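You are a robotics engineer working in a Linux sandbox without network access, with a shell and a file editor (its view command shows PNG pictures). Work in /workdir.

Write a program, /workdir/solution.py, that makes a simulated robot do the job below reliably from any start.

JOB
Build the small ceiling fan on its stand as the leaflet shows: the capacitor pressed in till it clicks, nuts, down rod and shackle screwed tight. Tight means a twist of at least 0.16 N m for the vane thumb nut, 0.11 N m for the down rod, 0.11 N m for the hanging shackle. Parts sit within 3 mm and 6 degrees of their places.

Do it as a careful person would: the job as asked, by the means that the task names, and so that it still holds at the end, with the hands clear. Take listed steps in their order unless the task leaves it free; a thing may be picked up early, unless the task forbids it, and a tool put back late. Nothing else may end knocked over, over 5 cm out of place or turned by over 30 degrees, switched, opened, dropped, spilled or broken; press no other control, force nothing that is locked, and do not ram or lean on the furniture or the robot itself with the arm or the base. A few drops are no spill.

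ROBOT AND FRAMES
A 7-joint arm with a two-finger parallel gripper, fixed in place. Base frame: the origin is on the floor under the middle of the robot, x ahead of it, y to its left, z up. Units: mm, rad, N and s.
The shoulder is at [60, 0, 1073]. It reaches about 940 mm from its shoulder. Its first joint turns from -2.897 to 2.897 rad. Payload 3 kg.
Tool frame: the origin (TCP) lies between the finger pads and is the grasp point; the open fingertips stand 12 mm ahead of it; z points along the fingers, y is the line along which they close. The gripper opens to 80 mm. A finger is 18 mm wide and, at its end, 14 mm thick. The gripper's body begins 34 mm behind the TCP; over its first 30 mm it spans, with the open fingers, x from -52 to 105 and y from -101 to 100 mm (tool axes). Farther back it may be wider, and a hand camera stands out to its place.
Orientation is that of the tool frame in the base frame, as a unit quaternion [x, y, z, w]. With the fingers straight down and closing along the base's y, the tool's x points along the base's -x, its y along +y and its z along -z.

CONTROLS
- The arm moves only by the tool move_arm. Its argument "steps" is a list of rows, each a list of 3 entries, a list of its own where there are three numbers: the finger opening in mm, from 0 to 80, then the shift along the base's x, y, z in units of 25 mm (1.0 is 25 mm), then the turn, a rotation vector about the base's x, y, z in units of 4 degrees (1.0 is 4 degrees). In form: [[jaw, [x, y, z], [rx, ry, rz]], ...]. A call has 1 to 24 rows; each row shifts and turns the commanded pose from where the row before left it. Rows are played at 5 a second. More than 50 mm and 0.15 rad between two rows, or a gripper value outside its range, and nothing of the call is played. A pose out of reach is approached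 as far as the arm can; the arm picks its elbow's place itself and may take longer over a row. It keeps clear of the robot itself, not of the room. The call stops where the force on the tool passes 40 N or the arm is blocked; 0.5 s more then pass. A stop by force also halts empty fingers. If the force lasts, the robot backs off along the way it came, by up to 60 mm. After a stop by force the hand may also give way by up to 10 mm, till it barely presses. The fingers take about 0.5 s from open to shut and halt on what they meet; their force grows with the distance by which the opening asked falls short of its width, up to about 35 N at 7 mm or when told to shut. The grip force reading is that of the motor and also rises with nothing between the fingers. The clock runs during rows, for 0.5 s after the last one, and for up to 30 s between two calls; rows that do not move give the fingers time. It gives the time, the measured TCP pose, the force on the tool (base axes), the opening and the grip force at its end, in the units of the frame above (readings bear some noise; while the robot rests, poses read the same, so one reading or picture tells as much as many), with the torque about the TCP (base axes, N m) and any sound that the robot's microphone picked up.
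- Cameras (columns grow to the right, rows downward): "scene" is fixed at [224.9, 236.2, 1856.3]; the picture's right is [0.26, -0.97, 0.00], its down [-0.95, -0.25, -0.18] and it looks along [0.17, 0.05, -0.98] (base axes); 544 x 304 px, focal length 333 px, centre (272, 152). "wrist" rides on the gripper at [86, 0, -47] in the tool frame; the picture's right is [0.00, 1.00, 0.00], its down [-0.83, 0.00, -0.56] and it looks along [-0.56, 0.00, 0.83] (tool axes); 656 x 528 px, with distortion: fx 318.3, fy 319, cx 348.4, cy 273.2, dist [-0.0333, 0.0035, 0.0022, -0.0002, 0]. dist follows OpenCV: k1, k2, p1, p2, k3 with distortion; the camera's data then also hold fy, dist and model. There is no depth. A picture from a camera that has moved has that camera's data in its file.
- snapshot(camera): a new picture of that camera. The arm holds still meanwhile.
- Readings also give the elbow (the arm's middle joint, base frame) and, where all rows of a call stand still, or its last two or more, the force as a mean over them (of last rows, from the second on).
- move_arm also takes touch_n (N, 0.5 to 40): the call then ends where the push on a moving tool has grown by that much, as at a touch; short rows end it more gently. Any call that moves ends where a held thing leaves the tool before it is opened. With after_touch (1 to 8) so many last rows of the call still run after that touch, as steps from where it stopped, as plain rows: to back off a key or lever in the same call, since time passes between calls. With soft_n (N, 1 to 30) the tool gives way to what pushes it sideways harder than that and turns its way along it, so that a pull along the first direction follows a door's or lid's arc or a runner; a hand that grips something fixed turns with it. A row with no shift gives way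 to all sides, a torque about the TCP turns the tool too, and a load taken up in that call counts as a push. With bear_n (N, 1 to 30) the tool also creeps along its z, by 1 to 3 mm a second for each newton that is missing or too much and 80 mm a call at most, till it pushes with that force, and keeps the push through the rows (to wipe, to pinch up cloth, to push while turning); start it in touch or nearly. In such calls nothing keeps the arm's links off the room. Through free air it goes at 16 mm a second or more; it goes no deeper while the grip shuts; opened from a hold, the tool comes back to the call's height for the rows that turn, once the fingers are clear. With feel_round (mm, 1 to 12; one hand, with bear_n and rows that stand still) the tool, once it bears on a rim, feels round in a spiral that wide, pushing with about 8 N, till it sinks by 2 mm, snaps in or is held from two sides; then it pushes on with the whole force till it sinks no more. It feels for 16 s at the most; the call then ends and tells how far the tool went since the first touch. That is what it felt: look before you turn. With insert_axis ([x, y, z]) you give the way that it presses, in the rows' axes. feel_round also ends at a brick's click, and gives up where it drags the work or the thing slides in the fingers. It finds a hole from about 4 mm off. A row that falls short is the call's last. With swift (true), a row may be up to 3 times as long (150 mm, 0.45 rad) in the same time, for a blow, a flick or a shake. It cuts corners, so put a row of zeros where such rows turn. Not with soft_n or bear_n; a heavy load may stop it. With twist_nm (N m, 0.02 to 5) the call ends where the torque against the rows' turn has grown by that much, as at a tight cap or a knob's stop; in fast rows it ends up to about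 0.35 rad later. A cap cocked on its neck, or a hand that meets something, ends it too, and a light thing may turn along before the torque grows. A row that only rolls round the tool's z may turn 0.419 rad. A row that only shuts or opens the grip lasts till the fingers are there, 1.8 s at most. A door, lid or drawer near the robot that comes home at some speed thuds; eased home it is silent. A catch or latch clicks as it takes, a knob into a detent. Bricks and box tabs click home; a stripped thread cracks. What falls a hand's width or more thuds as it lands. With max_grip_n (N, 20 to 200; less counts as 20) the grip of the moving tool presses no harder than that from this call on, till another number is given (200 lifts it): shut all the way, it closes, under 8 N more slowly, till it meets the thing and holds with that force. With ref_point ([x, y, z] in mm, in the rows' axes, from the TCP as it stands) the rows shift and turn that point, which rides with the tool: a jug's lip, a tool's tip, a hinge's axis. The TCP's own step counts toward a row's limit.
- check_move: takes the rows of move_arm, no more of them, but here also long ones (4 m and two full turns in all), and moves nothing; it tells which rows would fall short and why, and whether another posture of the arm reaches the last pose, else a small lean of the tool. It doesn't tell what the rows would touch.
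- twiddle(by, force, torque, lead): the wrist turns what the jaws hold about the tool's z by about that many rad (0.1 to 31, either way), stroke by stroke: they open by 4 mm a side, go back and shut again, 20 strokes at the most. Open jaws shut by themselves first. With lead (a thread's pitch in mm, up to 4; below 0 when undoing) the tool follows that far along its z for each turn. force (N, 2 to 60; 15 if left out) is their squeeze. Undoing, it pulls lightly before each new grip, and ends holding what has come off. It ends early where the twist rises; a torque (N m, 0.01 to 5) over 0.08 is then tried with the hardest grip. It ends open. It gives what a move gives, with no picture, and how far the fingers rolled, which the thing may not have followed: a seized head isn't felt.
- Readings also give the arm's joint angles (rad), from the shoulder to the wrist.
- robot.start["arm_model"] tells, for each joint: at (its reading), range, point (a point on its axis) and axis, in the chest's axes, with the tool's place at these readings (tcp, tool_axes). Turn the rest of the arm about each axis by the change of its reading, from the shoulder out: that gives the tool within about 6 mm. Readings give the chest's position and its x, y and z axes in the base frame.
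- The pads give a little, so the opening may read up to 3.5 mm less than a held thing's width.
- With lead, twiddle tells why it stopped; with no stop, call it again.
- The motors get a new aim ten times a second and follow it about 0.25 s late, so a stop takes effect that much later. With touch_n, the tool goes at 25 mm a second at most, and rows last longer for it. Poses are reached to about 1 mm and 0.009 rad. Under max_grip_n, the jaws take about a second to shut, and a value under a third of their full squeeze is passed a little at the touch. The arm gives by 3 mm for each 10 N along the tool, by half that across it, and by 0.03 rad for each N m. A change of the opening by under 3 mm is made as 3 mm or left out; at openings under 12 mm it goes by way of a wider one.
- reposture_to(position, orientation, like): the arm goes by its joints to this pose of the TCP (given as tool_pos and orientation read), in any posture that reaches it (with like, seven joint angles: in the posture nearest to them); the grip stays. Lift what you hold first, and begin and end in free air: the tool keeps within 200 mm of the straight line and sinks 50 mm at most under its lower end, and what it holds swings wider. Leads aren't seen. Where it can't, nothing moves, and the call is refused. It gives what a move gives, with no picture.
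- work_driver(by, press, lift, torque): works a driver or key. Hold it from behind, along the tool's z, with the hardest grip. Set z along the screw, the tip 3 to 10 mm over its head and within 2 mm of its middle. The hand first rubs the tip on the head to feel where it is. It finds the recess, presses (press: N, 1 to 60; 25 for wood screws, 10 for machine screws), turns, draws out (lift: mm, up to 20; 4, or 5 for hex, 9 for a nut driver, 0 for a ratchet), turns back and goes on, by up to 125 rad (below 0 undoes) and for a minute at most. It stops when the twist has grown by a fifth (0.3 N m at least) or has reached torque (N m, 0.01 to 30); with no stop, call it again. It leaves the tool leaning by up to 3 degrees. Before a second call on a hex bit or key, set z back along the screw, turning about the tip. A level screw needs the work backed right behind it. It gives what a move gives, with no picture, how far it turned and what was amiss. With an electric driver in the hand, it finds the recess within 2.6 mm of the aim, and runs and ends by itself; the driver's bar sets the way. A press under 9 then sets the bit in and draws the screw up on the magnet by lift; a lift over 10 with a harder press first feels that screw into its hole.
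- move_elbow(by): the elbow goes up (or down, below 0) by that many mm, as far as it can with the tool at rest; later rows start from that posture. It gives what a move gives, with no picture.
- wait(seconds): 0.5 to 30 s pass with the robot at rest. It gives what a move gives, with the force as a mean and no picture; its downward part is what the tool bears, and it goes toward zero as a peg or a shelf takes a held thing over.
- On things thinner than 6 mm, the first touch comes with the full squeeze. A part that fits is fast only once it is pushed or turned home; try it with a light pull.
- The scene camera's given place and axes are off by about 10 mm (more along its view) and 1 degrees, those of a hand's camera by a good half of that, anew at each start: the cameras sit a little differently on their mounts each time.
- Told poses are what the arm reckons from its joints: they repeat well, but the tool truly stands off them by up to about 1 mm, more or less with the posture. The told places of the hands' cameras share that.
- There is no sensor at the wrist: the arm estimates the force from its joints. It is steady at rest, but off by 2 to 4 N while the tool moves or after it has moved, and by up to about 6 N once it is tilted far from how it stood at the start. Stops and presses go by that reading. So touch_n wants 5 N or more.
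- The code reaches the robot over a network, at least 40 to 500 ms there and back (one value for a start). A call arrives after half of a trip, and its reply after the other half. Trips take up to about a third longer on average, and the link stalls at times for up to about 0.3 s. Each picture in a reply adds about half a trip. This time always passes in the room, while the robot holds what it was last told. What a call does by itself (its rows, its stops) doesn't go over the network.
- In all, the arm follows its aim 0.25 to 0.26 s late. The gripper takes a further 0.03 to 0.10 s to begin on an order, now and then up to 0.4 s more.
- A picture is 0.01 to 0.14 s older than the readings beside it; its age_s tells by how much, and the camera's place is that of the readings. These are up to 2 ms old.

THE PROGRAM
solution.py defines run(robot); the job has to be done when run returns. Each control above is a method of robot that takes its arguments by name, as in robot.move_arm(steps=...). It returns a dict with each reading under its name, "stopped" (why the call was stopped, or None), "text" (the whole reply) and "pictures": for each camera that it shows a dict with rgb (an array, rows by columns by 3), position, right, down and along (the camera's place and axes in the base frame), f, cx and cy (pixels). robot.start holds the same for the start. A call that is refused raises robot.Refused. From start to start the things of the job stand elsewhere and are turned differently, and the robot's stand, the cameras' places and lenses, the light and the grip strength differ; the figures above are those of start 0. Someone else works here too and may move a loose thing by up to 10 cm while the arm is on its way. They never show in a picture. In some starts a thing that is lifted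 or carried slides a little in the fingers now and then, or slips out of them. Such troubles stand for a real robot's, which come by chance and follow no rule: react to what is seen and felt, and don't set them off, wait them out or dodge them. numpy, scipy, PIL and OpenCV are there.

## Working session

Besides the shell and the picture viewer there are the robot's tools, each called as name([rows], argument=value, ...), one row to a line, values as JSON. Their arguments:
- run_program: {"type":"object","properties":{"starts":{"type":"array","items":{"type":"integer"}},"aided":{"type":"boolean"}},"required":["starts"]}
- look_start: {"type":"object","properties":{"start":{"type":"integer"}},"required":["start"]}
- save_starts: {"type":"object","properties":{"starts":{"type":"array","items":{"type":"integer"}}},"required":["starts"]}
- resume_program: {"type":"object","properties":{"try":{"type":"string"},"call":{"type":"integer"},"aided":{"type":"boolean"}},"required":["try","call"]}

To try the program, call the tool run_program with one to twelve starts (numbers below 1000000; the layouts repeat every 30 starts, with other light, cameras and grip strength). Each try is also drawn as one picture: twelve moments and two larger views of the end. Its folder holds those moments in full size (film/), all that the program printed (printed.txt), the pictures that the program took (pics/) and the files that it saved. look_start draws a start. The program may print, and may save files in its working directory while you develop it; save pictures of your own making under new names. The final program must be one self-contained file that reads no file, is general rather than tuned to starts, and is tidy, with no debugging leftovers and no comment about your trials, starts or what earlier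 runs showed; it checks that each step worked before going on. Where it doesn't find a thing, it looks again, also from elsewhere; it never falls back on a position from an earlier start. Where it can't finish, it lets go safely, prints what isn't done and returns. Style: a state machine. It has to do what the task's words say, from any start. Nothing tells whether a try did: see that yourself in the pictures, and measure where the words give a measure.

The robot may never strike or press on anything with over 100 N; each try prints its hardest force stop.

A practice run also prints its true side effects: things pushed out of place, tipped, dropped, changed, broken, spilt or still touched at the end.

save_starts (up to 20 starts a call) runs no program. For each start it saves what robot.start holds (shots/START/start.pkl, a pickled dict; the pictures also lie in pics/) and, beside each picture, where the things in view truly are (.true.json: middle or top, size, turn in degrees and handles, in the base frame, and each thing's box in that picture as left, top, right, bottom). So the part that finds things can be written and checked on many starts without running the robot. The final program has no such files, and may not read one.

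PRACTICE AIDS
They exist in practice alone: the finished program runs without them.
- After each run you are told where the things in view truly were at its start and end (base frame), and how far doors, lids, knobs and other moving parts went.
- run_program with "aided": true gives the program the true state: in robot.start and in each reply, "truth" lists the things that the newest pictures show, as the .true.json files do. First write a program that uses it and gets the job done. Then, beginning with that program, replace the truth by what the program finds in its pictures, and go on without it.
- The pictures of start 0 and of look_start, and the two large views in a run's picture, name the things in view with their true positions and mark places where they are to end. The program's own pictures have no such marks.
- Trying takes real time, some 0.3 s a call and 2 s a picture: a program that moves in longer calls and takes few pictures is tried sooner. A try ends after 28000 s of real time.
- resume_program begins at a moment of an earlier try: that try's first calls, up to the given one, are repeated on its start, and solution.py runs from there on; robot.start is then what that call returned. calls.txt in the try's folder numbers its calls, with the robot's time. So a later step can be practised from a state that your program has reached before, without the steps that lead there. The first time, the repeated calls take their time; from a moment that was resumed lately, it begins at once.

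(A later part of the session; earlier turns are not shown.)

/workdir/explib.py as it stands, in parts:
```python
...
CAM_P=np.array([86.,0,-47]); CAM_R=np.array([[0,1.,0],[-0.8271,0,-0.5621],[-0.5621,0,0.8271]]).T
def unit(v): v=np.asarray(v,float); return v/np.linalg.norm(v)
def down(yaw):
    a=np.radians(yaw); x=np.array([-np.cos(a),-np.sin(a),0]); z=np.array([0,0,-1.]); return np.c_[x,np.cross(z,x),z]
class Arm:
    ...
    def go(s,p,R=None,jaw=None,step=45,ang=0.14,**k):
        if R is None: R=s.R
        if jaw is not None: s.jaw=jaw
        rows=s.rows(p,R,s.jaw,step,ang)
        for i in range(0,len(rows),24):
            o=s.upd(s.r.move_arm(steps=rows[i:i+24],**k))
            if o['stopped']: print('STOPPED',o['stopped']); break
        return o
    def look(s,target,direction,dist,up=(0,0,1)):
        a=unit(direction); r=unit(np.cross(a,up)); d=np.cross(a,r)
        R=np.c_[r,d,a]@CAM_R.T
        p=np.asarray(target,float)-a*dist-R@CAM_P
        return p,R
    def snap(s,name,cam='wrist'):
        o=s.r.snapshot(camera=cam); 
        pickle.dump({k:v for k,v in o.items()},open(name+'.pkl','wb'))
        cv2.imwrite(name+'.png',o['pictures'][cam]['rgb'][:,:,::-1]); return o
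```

run_program(starts=[0], aided=true)

```text
start 0: the program ran to its end; ended at 8 s after 5 calls; force stops 0; side effects: none; picture: runs/004_start0/film.png
truly, at the start (base frame, mm): fan motor middle [448.0, 420.0, 785.0], turned -45.0 degrees; fan vane middle [110.0, 645.0, 766.0], turned 45.0 degrees; fan vane middle [170.0, 585.0, 766.0], turned 45.0 degrees; fan vane middle [230.0, 524.0, 766.0], turned 45.0 degrees; motor canopy middle [688.0, 211.0, 782.0], turned -137.0 degrees; rod sleeve middle [453.0, 109.0, 763.0], turned -55.0 degrees; ceiling canopy middle [583.0, -10.0, 772.0], turned 120.0 degrees; vane thumb nut middle [622.0, 105.0, 755.0], turned 60.0 degrees; vane thumb nut middle [508.0, 176.0, 755.0], turned -45.0 degrees; vane thumb nut middle [631.0, 289.0, 751.0], turned -168.0 degrees; capacitor middle [486.0, 80.0, 758.0], turned 50.0 degrees; down rod middle [724.0, 130.0, 832.0], turned -45.0 degrees; hanging shackle middle [756.0, 95.0, 759.0], turned -23.0 degrees
truly, at the end (base frame, mm): fan motor middle [448.0, 420.0, 785.0], turned -45.0 degrees; fan vane middle [110.0, 645.0, 766.0], turned 45.0 degrees; fan vane middle [170.0, 585.0, 766.0], turned 45.0 degrees; fan vane middle [230.0, 524.0, 766.0], turned 45.0 degrees; motor canopy middle [688.0, 211.0, 782.0], turned -137.0 degrees; rod sleeve middle [453.0, 109.0, 763.0], turned -55.0 degrees; ceiling canopy middle [583.0, -10.0, 772.0], turned 120.0 degrees; vane thumb nut middle [622.0, 105.0, 755.0], turned 60.0 degrees; vane thumb nut middle [508.0, 176.0, 755.0], turned -45.0 degrees; vane thumb nut middle [631.0, 289.0, 751.0], turned -168.0 degrees; capacitor middle [486.0, 80.0, 758.0], turned 50.0 degrees; down rod middle [724.0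, 130.0, 832.0], turned -45.0 degrees; hanging shackle middle [756.0, 95.0, 759.0], turned -23.0 degrees; leaflet middle [610.0, 675.0, 873.0], turned -52.0 degrees; parts board middle [168.0, 582.0, 750.0], turned -45.0 degrees
68.0], 'yaw': -137.0, 'tilt': 0, 'foot_top_z': [748.0, 816.0]}, {'name': 'rod sleeve', 'centre': [453.0, 109.0, 763.0], 'size': [28.0, 28.0, 30.0], 'yaw': -55.0, 'tilt': 0, 'foot_top_z': [748.0, 778.0]}, {'name': 'ceiling canopy', 'centre': [583.0, -10.0, 772.0], 'size': [78.0, 78.0, 48.0], 'yaw': 120.0, 'tilt': 0, 'foot_top_z': [748.0, 796.0]}, {'name': 'vane thumb nut', 'centre': [622.0, 105.0, 755.0], 'size': [25.0, 25.0, 14.0], 'yaw': 60.0, 'tilt': 0, 'foot_top_z': [748.0, 762.0]}, {'name': 'vane thumb nut', 'centre': [508.0, 176.0, 755.0], 'size': [25.0, 25.0, 14.0], 'yaw': -45.0, 'tilt': 0, 'foot_top_z': [748.0, 762.0]}, {'name': 'vane thumb nut', 'centre': [631.0, 289.0, 751.0], 'size': [25.0, 25.0, 14.0], 'yaw': -168.0, 'tilt': 51, 'foot_top_z': [734.0, 768.0]}, {'name': 'capacitor', 'centre': [486.0, 80.0, 758.0], 'size': [20.0, 20.0, 36.0], 'yaw': 50.0, 'tilt': 90, 'foot_top_z': [746.0, 770.0]}, {'name': 'down rod', 'centre': [724.0, 130.0, 832.0], 'size': [18.0, 18.0, 169.0], 'yaw': -45.0, 'tilt': 0, 'foot_top_z': [748.0, 917.0]}, {'name': 'hanging shackle', 'centre': [756.0, 95.0, 759.0], 'size': [30.0, 26.0, 50.0], 'yaw': -23.0, 'tilt': 96, 'foot_top_z': [740.0, 779.0]}]
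time: 2.7
tool_pos: [449.8, 301.1, 1100.0]
orientation: [-0.382, 0.924, -0.002, -0.002]
force: [-1.7, 0.4, 1.0]
torque: [-0.12, -0.1, 0.0]
width: 79.9
gripper_force: 0.1
joint angles: [0.185, -0.204, 0.447, 2.201, 0.094, 1.131, -0.201]
elbow: [62.1, 37.0, 1397.8]
joints allow a turn about the tool's z of: [2.967, -3.491]
chest position: [0.1, 0.1, 1073.0]
chest axes: [[1.0, 0.0001, 0.0], [-0.0001, 1.0, 0.0], [0.0, 0.0, 1.0]] dict_keys(['stopped', 'text', 'time', 'tool_pos', 'orientation', 'force', 'torque', 'width', 'gripper_force', 'joint angles', 'elbow', "joints allow a turn about the tool's z of", 'chest position', 'chest axes', 'truth', 'pictures']) dict_keys([])
[ 437.57651712  527.57651712 1038.2776559 ] [[ 0.12899018  0.70710678  0.69526034]
 [ 0.12899018 -0.70710678  0.69526034]
 [ 0.9832466   0.         -0.18241967]]
every row is in reach
time: 8.2
tool_pos: [438.4, 525.2, 1038.3]
orientation: [0.711, 0.297, 0.59, -0.241]
force: [0.9, 0.4, -1.8]
torque: [-0.12, -0.59, 0.02]
width: 79.9
gripper_force: 0.0
joint angles: [0.213, 0.202, 0.766, 2.217, -2.798, 0.656, -0.387]
elbow: [166.9, 81.9, 1371.2]
joints allow a turn about the tool's z of: [3.491, -3.316]
chest position: [0.2, 0.1, 1073.0]
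chest axes: [[1.0, 0.0, -0.0001], [0.0, 1.0, -0.0001], [0.0001, 0.0001, 1.0]]
```

```bash
cd /workdir; ls -R runs/004_start0; cat runs/004_start0/calls.txt; ls
```

```text
runs/004_start0:
calls.txt
film
film.png
leaf0.pkl
leaf0.png
ov.pkl
ov.png
pics
printed.txt
solution.py

runs/004_start0/film:
00_0s.png
01_0s.png
02_0s.png
03_8s.png
04_8s.png
05_8s.png
06_8s.png
07_8s.png
08_8s.png
09_8s.png
10_8s.png
11_8s.png

runs/004_start0/pics:
000_scene.json
000_scene.png
000_wrist.json
000_wrist.png
002_wrist.json
002_wrist.png
006_wrist.json
006_wrist.png
1 2.7 s move_arm
2 2.8 s snapshot
3 3.0 s check_move
4 8.2 s move_arm
5 8.3 s snapshot
explib.py
pics
runs
shots
solution.py
start0
survey.py
survey.txt
view
```

View /workdir/runs/004_start0/film.png

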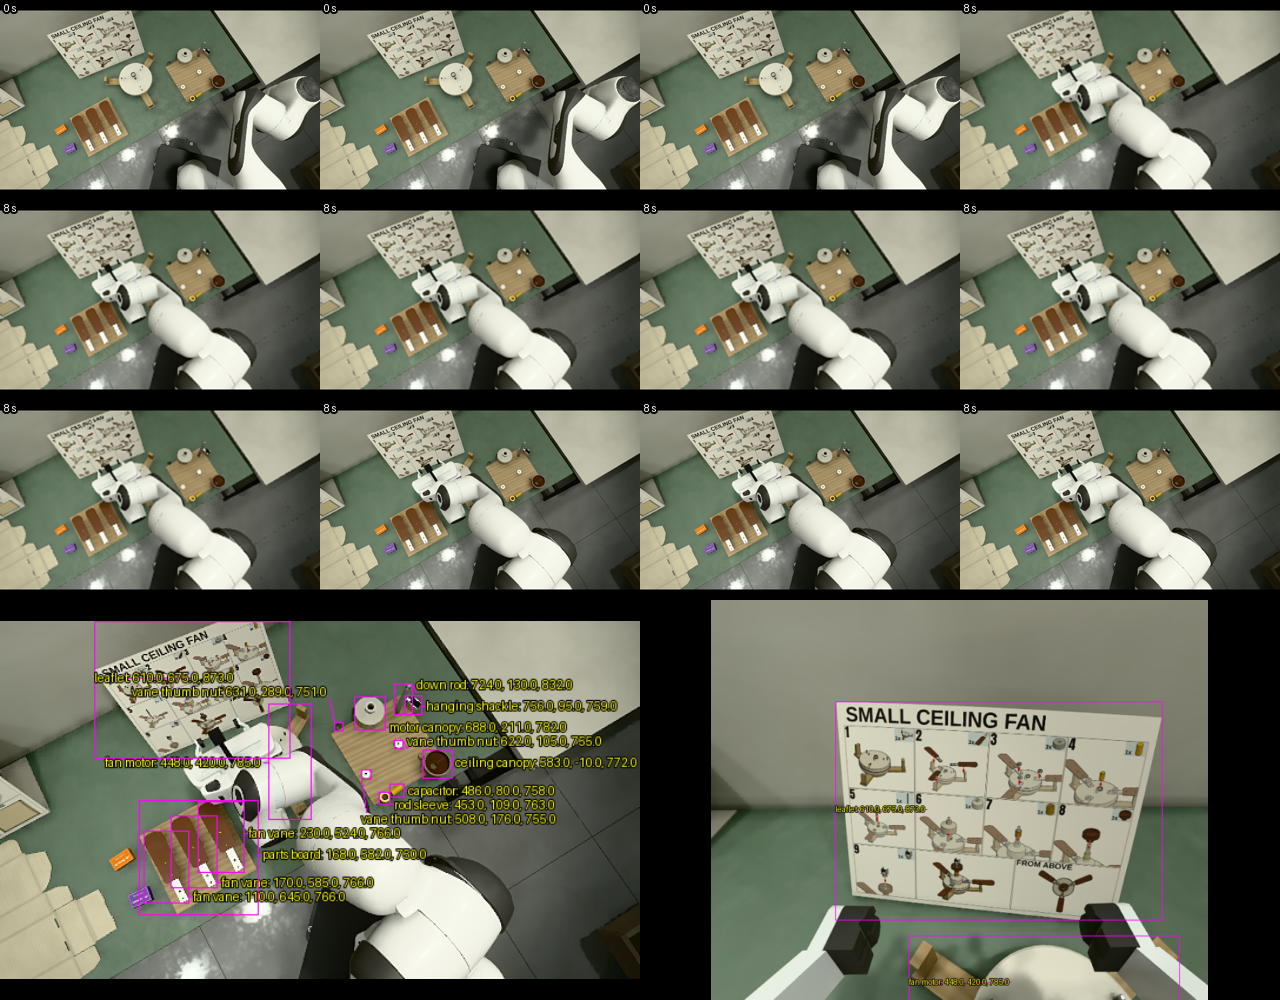

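```bash
cd /workdir; python3 -c "
import pickle
o=pickle.load(open('runs/004_start0/leaf0.pkl','rb'))
for t in o['truth']: print(t)
print({k:v for k,v in o['pictures']['wrist'].items() if k!='rgb'})
"
```

```text
{'name': 'fan motor', 'centre': [448.0, 420.0, 785.0], 'size': [332.0, 287.0, 90.0], 'yaw': -45.0, 'tilt': 0, 'foot_top_z': [740.0, 830.0]}
{'name': 'fan vane', 'centre': [110.0, 645.0, 766.0], 'size': [214.0, 56.0, 12.0], 'yaw': 45.0, 'tilt': 0, 'foot_top_z': [760.0, 772.0]}
{'name': 'fan vane', 'centre': [170.0, 585.0, 766.0], 'size': [214.0, 56.0, 12.0], 'yaw': 45.0, 'tilt': 0, 'foot_top_z': [760.0, 772.0]}
{'name': 'fan vane', 'centre': [230.0, 524.0, 766.0], 'size': [214.0, 56.0, 12.0], 'yaw': 45.0, 'tilt': 0, 'foot_top_z': [760.0, 772.0]}
{'name': 'motor canopy', 'centre': [688.0, 211.0, 782.0], 'size': [87.0, 87.0, 68.0], 'yaw': -137.0, 'tilt': 0, 'foot_top_z': [748.0, 816.0]}
{'name': 'rod sleeve', 'centre': [453.0, 109.0, 763.0], 'size': [28.0, 28.0, 30.0], 'yaw': -55.0, 'tilt': 0, 'foot_top_z': [748.0, 778.0]}
{'name': 'ceiling canopy', 'centre': [583.0, -10.0, 772.0], 'size': [78.0, 78.0, 48.0], 'yaw': 120.0, 'tilt': 0, 'foot_top_z': [748.0, 796.0]}
{'name': 'vane thumb nut', 'centre': [622.0, 105.0, 755.0], 'size': [25.0, 25.0, 14.0], 'yaw': 60.0, 'tilt': 0, 'foot_top_z': [748.0, 762.0]}
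{'name': 'vane thumb nut', 'centre': [508.0, 176.0, 755.0], 'size': [25.0, 25.0, 14.0], 'yaw': -45.0, 'tilt': 0, 'foot_top_z': [748.0, 762.0]}
{'name': 'vane thumb nut', 'centre': [631.0, 289.0, 751.0], 'size': [25.0, 25.0, 14.0], 'yaw': -168.0, 'tilt': 51, 'foot_top_z': [734.0, 768.0]}
{'name': 'capacitor', 'centre': [486.0, 80.0, 758.0], 'size': [20.0, 20.0, 36.0], 'yaw': 50.0, 'tilt': 90, 'foot_top_z': [746.0, 770.0]}
{'name': 'down rod', 'centre': [724.0, 130.0, 832.0], 'size': [18.0, 18.0, 169.0], 'yaw': -45.0, 'tilt': 0, 'foot_top_z': [748.0, 917.0]}
{'name': 'hanging shackle', 'centre': [756.0, 95.0, 759.0], 'size': [30.0, 26.0, 50.0], 'yaw': -23.0, 'tilt': 96, 'foot_top_z': [740.0, 779.0]}
{'name': 'leaflet', 'centre': [610.0, 675.0, 873.0], 'size': [420.0, 193.0, 265.0], 'yaw': -52.0, 'tilt': 0, 'foot_top_z': [740.0, 1005.0]}
{'name': 'parts board', 'centre': [168.0, 582.0, 750.0], 'size': [250.0, 250.0, 20.0], 'yaw': -45.0, 'tilt': 0, 'foot_top_z': [740.0, 760.0]}
{'position': array([ 417.7,  504.1, 1131.2]), 'right': array([ 0.7057, -0.7085,  0.0047]), 'down': array([-0.4986, -0.5014, -0.7071]), 'along': array([ 0.5033,  0.4967, -0.7071]), 'f': 318.3, 'cx': 348.4, 'cy': 273.2, 'fy': 319.0, 'dist': array([-0.0333,  0.0035,  0.0022, -0.0002,  0.    ]), 'model': 'radial', 'age_s': 0.101}
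```

View /workdir/runs/004_start0/leaf0.png

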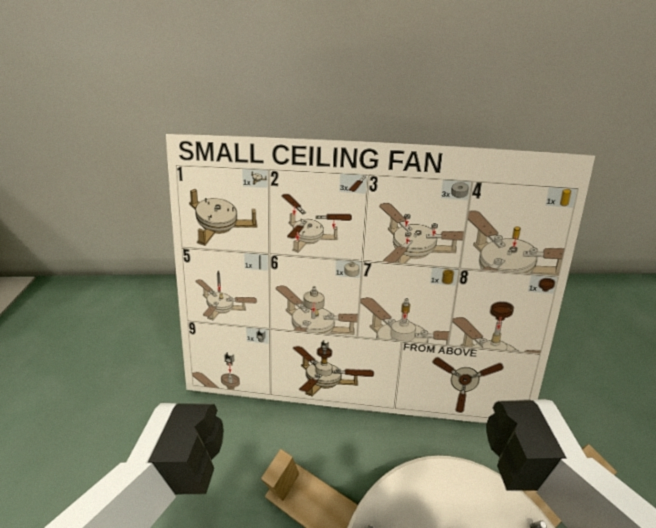

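```bash
cd /workdir; cat explib.py > solution.py; cat >> solution.py <<'E'
def run(robot):
    a=Arm(robot)
    o=a.go([450,300,1100],down(45))
    L=np.array([610,675,873.]); h=np.array([np.cos(np.radians(38)),np.sin(np.radians(38)),0]); u=np.array([h[1],-h[0],0])
    up=unit(h*185+np.array([0,0,265.])); n=np.cross(u,up)
    print(n)
    k=0
    for row,v in enumerate((75,-10,-95)):
        for x in ((-150,-50,50,150) if row%2==0 else (150,50,-50,-150)):
            dirn=-n if row<2 else unit(-n+np.array([0,0,-.5]))
            p,R=a.look(L+u*x+up*(v-12),dirn,150 if row<2 else 175)
            o=a.go(p,R); print(p,a.p,o['force'])
            a.snap(f'leaf_{row}_{x}')
    a.go(a.p+[-50,-50,100])
E
```

```text
(no output)
```

run_program(starts=[0])

```text
start 0: the program ran to its end; ended at 25 s after 26 calls; force stops 4, the hardest at 40 N; side effects: none; picture: runs/005_start0/film.png
truly, at the start (base frame, mm): fan motor middle [448.0, 420.0, 785.0], turned -45.0 degrees; fan vane middle [110.0, 645.0, 766.0], turned 45.0 degrees; fan vane middle [170.0, 585.0, 766.0], turned 45.0 degrees; fan vane middle [230.0, 524.0, 766.0], turned 45.0 degrees; motor canopy middle [688.0, 211.0, 782.0], turned -137.0 degrees; rod sleeve middle [453.0, 109.0, 763.0], turned -55.0 degrees; ceiling canopy middle [583.0, -10.0, 772.0], turned 120.0 degrees; vane thumb nut middle [622.0, 105.0, 755.0], turned 60.0 degrees; vane thumb nut middle [508.0, 176.0, 755.0], turned -45.0 degrees; vane thumb nut middle [631.0, 289.0, 751.0], turned -168.0 degrees; capacitor middle [486.0, 80.0, 758.0], turned 50.0 degrees; down rod middle [724.0, 130.0, 832.0], turned -45.0 degrees; hanging shackle middle [756.0, 95.0, 759.0], turned -23.0 degrees
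truly, at the end (base frame, mm): fan motor middle [474.0, 379.0, 785.0], turned -47.0 degrees; fan vane middle [110.0, 645.0, 766.0], turned 45.0 degrees; fan vane middle [170.0, 585.0, 766.0], turned 45.0 degrees; fan vane middle [230.0, 524.0, 766.0], turned 45.0 degrees; motor canopy middle [688.0, 211.0, 782.0], turned -137.0 degrees; rod sleeve middle [453.0, 109.0, 763.0], turned -55.0 degrees; ceiling canopy middle [583.0, -10.0, 772.0], turned 120.0 degrees; vane thumb nut middle [622.0, 105.0, 755.0], turned 60.0 degrees; vane thumb nut middle [508.0, 176.0, 755.0], turned -45.0 degrees; vane thumb nut middle [631.0, 289.0, 751.0], turned -168.0 degrees; capacitor middle [486.0, 80.0, 758.0], turned 50.0 degrees; down rod middle [724.0, 130.0, 832.0], turned -45.0 degrees; hanging shackle middle [756.0, 95.0, 759.0], turned -23.0 degrees; leaflet middle [610.0, 675.0, 873.0], turned -52.0 degrees; parts board middle [168.0, 582.0, 750.0], turned -45.0 degrees; parts board middle [604.0, 130.0, 750.0], turned -45.0 degrees
[-0.64613579 -0.5048166   0.57242357]
[485.33201265 767.95142566 923.93548983] [484.6 766.3 923.6] [0.3, 0.5, -0.5]
[546.89816019 689.1503503  923.93548983] [546.6 688.9 924. ] [-0.2, 3.3, -0.8]
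[608.46430772 610.34927494 923.93548983] [610.4 610.1 924.2] [1.5, 3.3, -0.7]
[670.03045525 531.54819958 923.93548983] [669.2 531.5 923.8] [-0.6, 2.4, -1.0]
STOPPED stopped in row 2: the force on the tool passed its limit at 40 N (the readings are from after the stop); the commanded pose is now the measured one
[631.68900145 501.59257283 854.23905272] [637.9 507.2 870.6] [0.2, 1.1, 1.6]
STOPPED stopped in row 3: the arm was blocked (hand on something outside); the commanded pose is now the measured one
[570.12285392 580.39364819 854.23905272] [616.5 531.6 865.2] [2.0, 1.9, -0.2]
STOPPED stopped in row 2: the arm was blocked (hand on something outside); the commanded pose is now the measured one
[508.55670638 659.19472355 854.23905272] [615.7 532.9 866.5] [1.4, 1.7, 0.0]
STOPPED stopped in row 3: the arm was blocked; the commanded pose is now the measured one
[446.99055885 737.99579891 854.23905272] [601.2 551.6 867.3] [-0.1, 2.4, -1.8]
STOPPED stopped in row 3: the force on the tool passed its limit at 40 N (the readings are from after the stop); the commanded pose is now the measured one
[399.37924345 700.79776252 827.84431848] [550.1 590.8 861.6] [-2.2, 2.8, -1.0]
[460.94539098 621.99668716 827.84431848] [469.5 616.6 827.5] [0.5, 0.8, -0.4]
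STOPPED stopped in row 3: the force on the tool passed its limit at 40 N (the readings are from after the stop); the commanded pose is now the measured one
[522.51153851 543.1956118  827.84431848] [510.1 561.2 828.1] [-0.1, 1.3, 0.3]
STOPPED stopped in row 2: the force on the tool passed its limit at 40 N (the readings are from after the stop); the commanded pose is now the measured one
[584.07768605 464.39453644 827.84431848] [518.6 550.5 828.7] [-0.1, 0.9, 0.7]
```

```bash
cd /workdir; python3 -c "
import cv2,numpy as np
r='runs/005_start0/'
def L(n): return cv2.imread(r+n+'.png')
cv2.imwrite('view/a.png',np.vstack([np.hstack([L('leaf_0_-150'),L('leaf_0_-50')]),np.hstack([L('leaf_0_50'),L('leaf_0_150')])]))
cv2.imwrite('view/b.png',np.vstack([np.hstack([L('leaf_1_150'),L('leaf_2_-150')]),np.hstack([L('leaf_2_-50'),L('leaf_2_50')])]))
"
```

```text
(no output)
```

View /workdir/view/a.png

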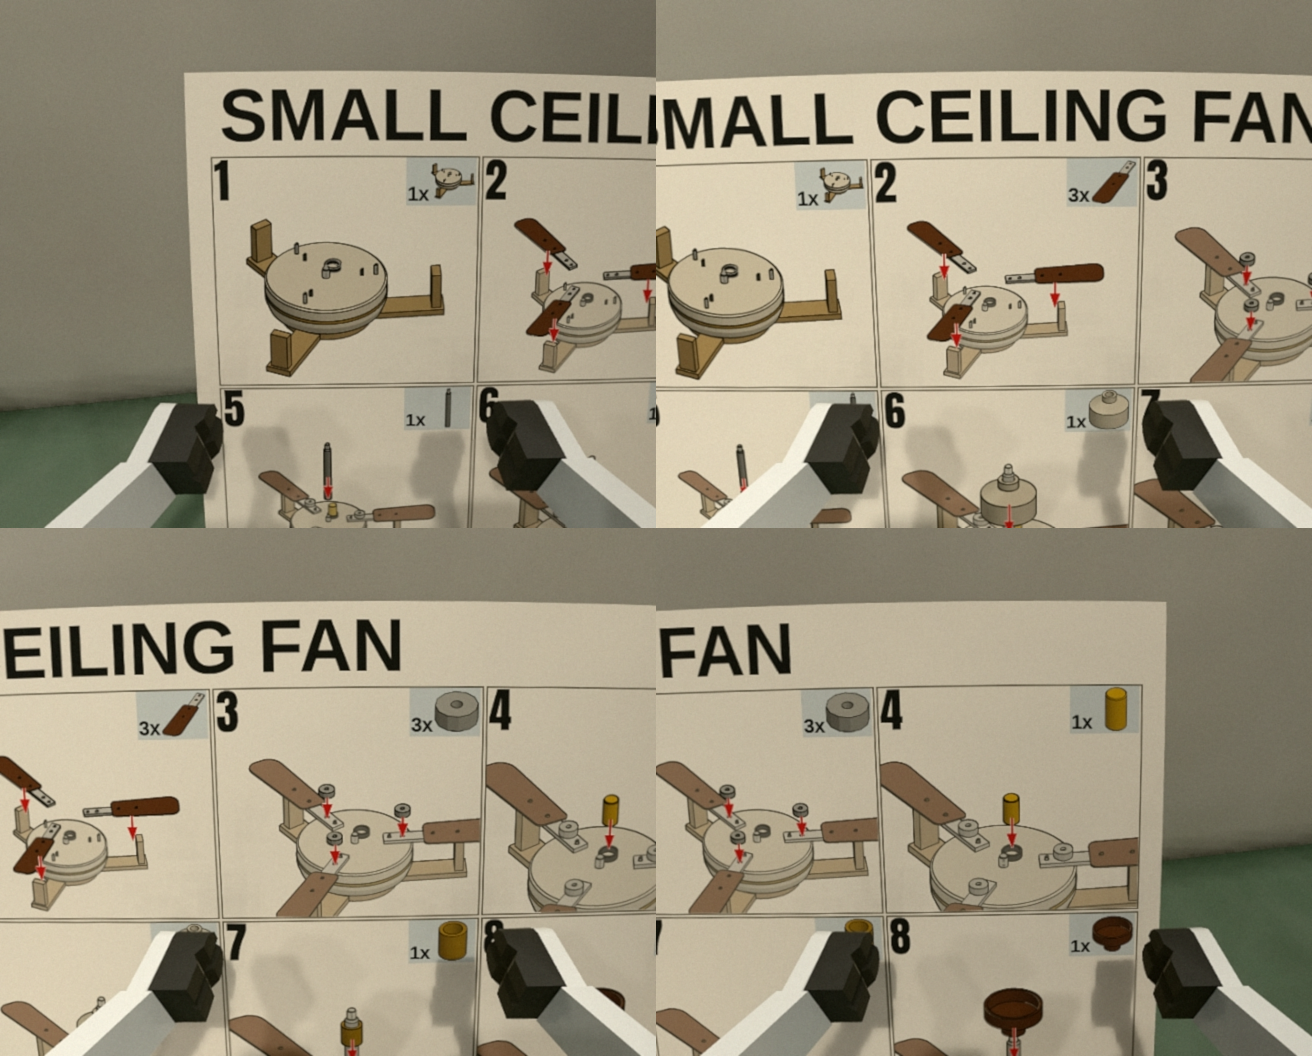

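View /workdir/view/b.png

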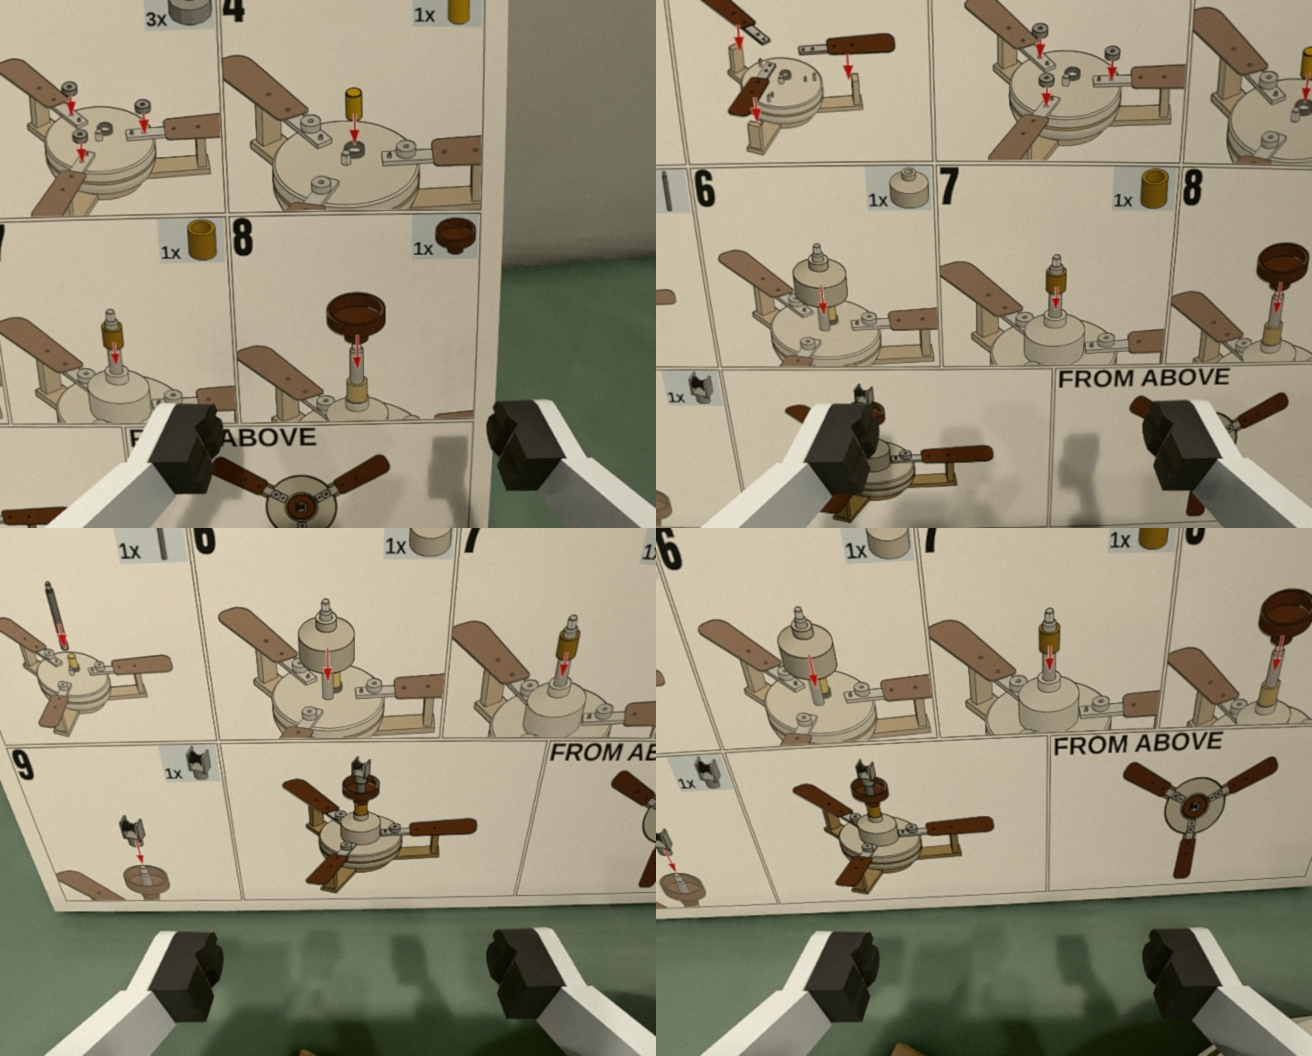

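```bash
cd /workdir; cat explib.py > solution.py; cat >> solution.py <<'E'
def view(a,name,t,yaw,dist,tilt=0):
    R=down(yaw); R=Rot.from_rotvec(R[:,1]*np.radians(tilt)).as_matrix()@R
    ax=R@CAM_R[:,2]
    p=np.asarray(t,float)-ax*dist-R@CAM_P
    hi=max(a.p[2],p[2],960)
    if np.linalg.norm(p[:2]-a.p[:2])>5:
        a.go([*a.p[:2],hi]); a.go([*p[:2],hi],R)
    o=a.go(p,R); print(name,p.round(),a.p,o['joint angles'])
    a.snap(name)
def run(robot):
    a=Arm(robot)
    M=[448,420,815]
    view(a,'m0',M,45,260,34)
    view(a,'m1',M,45,160,0)
    view(a,'m2',M,-30,160,0)
    view(a,'m3',M,120,160,0)
    view(a,'m4',M,45,170,34)
    view(a,'m5',[448,420,800],45,260,-25)
    V=[170,585,766]
    view(a,'v0',V,45,260,34)
    view(a,'v1',[110,525,766],45,150,0)
    view(a,'v2',[170,585,766],135,170,0)
    view(a,'v3',[170,585,766],135,220,-25)
    view(a,'p0',[604,130,750],0,330,34)
    view(a,'c0',[470,95,758],0,135,0)
    view(a,'n0',[508,176,755],30,135,0)
    view(a,'cc0',[583,-10,772],0,160,0)
    view(a,'n1',[631,289,751],0,170,0)
    view(a,'r0',[724,130,880],0,180,0)
    view(a,'r1',[724,130,830],0,280,-30)
    view(a,'s0',[756,95,759],60,260,34)
    a.go([*a.p[:2],1000])
E
```

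```text
(no output)
```

run_program(starts=[0], aided=true)

```text
start 0: the program ran to its end; ended at 86 s after 71 calls; force stops 0; side effects: none; picture: runs/006_start0/film.png
truly, at the start (base frame, mm): fan motor middle [448.0, 420.0, 785.0], turned -45.0 degrees; fan vane middle [110.0, 645.0, 766.0], turned 45.0 degrees; fan vane middle [170.0, 585.0, 766.0], turned 45.0 degrees; fan vane middle [230.0, 524.0, 766.0], turned 45.0 degrees; motor canopy middle [688.0, 211.0, 782.0], turned -137.0 degrees; rod sleeve middle [453.0, 109.0, 763.0], turned -55.0 degrees; ceiling canopy middle [583.0, -10.0, 772.0], turned 120.0 degrees; vane thumb nut middle [622.0, 105.0, 755.0], turned 60.0 degrees; vane thumb nut middle [508.0, 176.0, 755.0], turned -45.0 degrees; vane thumb nut middle [631.0, 289.0, 751.0], turned -168.0 degrees; capacitor middle [486.0, 80.0, 758.0], turned 50.0 degrees; down rod middle [724.0, 130.0, 832.0], turned -45.0 degrees; hanging shackle middle [756.0, 95.0, 759.0], turned -23.0 degrees
truly, at the end (base frame, mm): fan motor middle [448.0, 420.0, 785.0], turned -45.0 degrees; fan vane middle [110.0, 645.0, 766.0], turned 45.0 degrees; fan vane middle [170.0, 585.0, 766.0], turned 45.0 degrees; fan vane middle [230.0, 524.0, 766.0], turned 45.0 degrees; motor canopy middle [688.0, 211.0, 782.0], turned -137.0 degrees; rod sleeve middle [453.0, 109.0, 763.0], turned -55.0 degrees; ceiling canopy middle [583.0, -10.0, 772.0], turned 120.0 degrees; vane thumb nut middle [622.0, 105.0, 755.0], turned 60.0 degrees; vane thumb nut middle [508.0, 176.0, 755.0], turned -45.0 degrees; vane thumb nut middle [631.0, 289.0, 751.0], turned -168.0 degrees; capacitor middle [486.0, 80.0, 758.0], turned 50.0 degrees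; down rod middle [724.0, 130.0, 832.0], turned -45.0 degrees; hanging shackle middle [756.0, 95.0, 759.0], turned -23.0 degrees; parts board middle [604.0, 130.0, 750.0], turned -45.0 degrees
m0 [479. 451. 988.] [479.3 451.1 988. ] [0.445, 0.787, 0.579, 1.192, -0.291, 1.855, 0.216]
m1 [445. 417. 900.] [444.7 418.  900.9] [0.215, 0.367, 0.62, 2.143, -0.323, 0.723, 0.258]
m2 [445. 422. 900.] [445.1 421.8 899.9] [0.438, 0.332, 0.396, 2.136, -0.195, 0.707, 1.489]
m3 [450. 417. 900.] [450.  417.1 900. ] [0.143, 0.398, 0.689, 2.124, -0.377, 0.744, -1.021]
m4 [479. 451. 898.] [479.1 451.5 898.5] [0.531, 0.841, 0.417, 1.279, -0.234, 1.674, 0.175]
m5 [359. 331. 927.] [359.  331.8 926.9] [0.403, -0.11, 0.525, 2.819, 0.349, -0.016, -0.202]
v0 [201. 616. 939.] [201.7 616.1 938.6] [0.782, 0.878, 0.717, 1.279, -0.183, 1.642, 0.681]
v1 [111. 526. 843.] [110.  526.7 843.4] [0.74, 0.445, 0.7, 2.271, -0.518, 0.588, 1.045]
v2 [177. 578. 860.] [176.4 578.  859.6] [0.553, 0.634, 0.845, 2.035, -0.682, 0.773, -0.546]
v3 [234. 521. 872.] [235.4 520.3 872.2] [0.042, 0.651, 1.073, 2.327, -0.353, 0.396, -1.049]
p0 [648. 130. 993.] [648.6 129.8 993. ] [-0.288, 0.752, 0.688, 1.297, -0.246, 1.803, 0.394]
c0 [480.  95. 823.] [481.   95.6 822.7] [-0.576, 0.276, 0.71, 2.592, -0.499, 0.391, 0.585]
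n0 [517. 181. 820.] [516.5 180.8 819.4] [-0.396, 0.433, 0.7, 2.388, -0.607, 0.492, 0.281]
cc0 [579. -10. 857.] [578.9  -9.5 856.5] [-0.75, 0.374, 0.702, 2.318, -0.457, 0.579, 0.302]
n1 [621. 289. 845.] [620.2 289.6 845.4] [-0.166, 0.702, 0.693, 1.873, -0.611, 0.792, 0.857]
r0 [709. 130. 982.] [709.  131.  981.8] [-0.464, 0.569, 0.792, 1.695, -0.459, 1.072, 0.475]
r1 [570. 130. 954.] [569.9 129.9 954. ] [-0.848, 0.059, 0.991, 2.515, -1.028, 0.136, 1.126]
s0 [778. 133. 932.] [766.9 133.3 959.7] [0.188, 1.215, 0.45, 0.445, -0.777, 1.944, -0.684]
```

```bash
cd /workdir; cat > mont.py <<'E'
import cv2,numpy as np,sys
out=sys.argv[1]; cols=int(sys.argv[2]); ims=[]
for f in sys.argv[3:]:
    im=cv2.imread(f); cv2.putText(im,f.split('/')[-1][:-4],(5,18),0,0.6,(0,255,255),2); ims.append(im)
h=max(i.shape[0] for i in ims); w=max(i.shape[1] for i in ims)
ims=[cv2.copyMakeBorder(i,0,h-i.shape[0],0,w-i.shape[1],0) for i in ims]
while len(ims)%cols: ims.append(np.zeros_like(ims[0]))
cv2.imwrite(out,np.vstack([np.hstack(ims[i:i+cols]) for i in range(0,len(ims),cols)]))
E
r=runs/006_start0; python3 mont.py view/a.png 3 $r/m?.png; python3 mont.py view/b.png 2 $r/v?.png;  python3 mont.py view/c.png 3 $r/{p0,c0,n0,cc0,n1,r0,r1,s0}.png
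```

```text
(no output)
```

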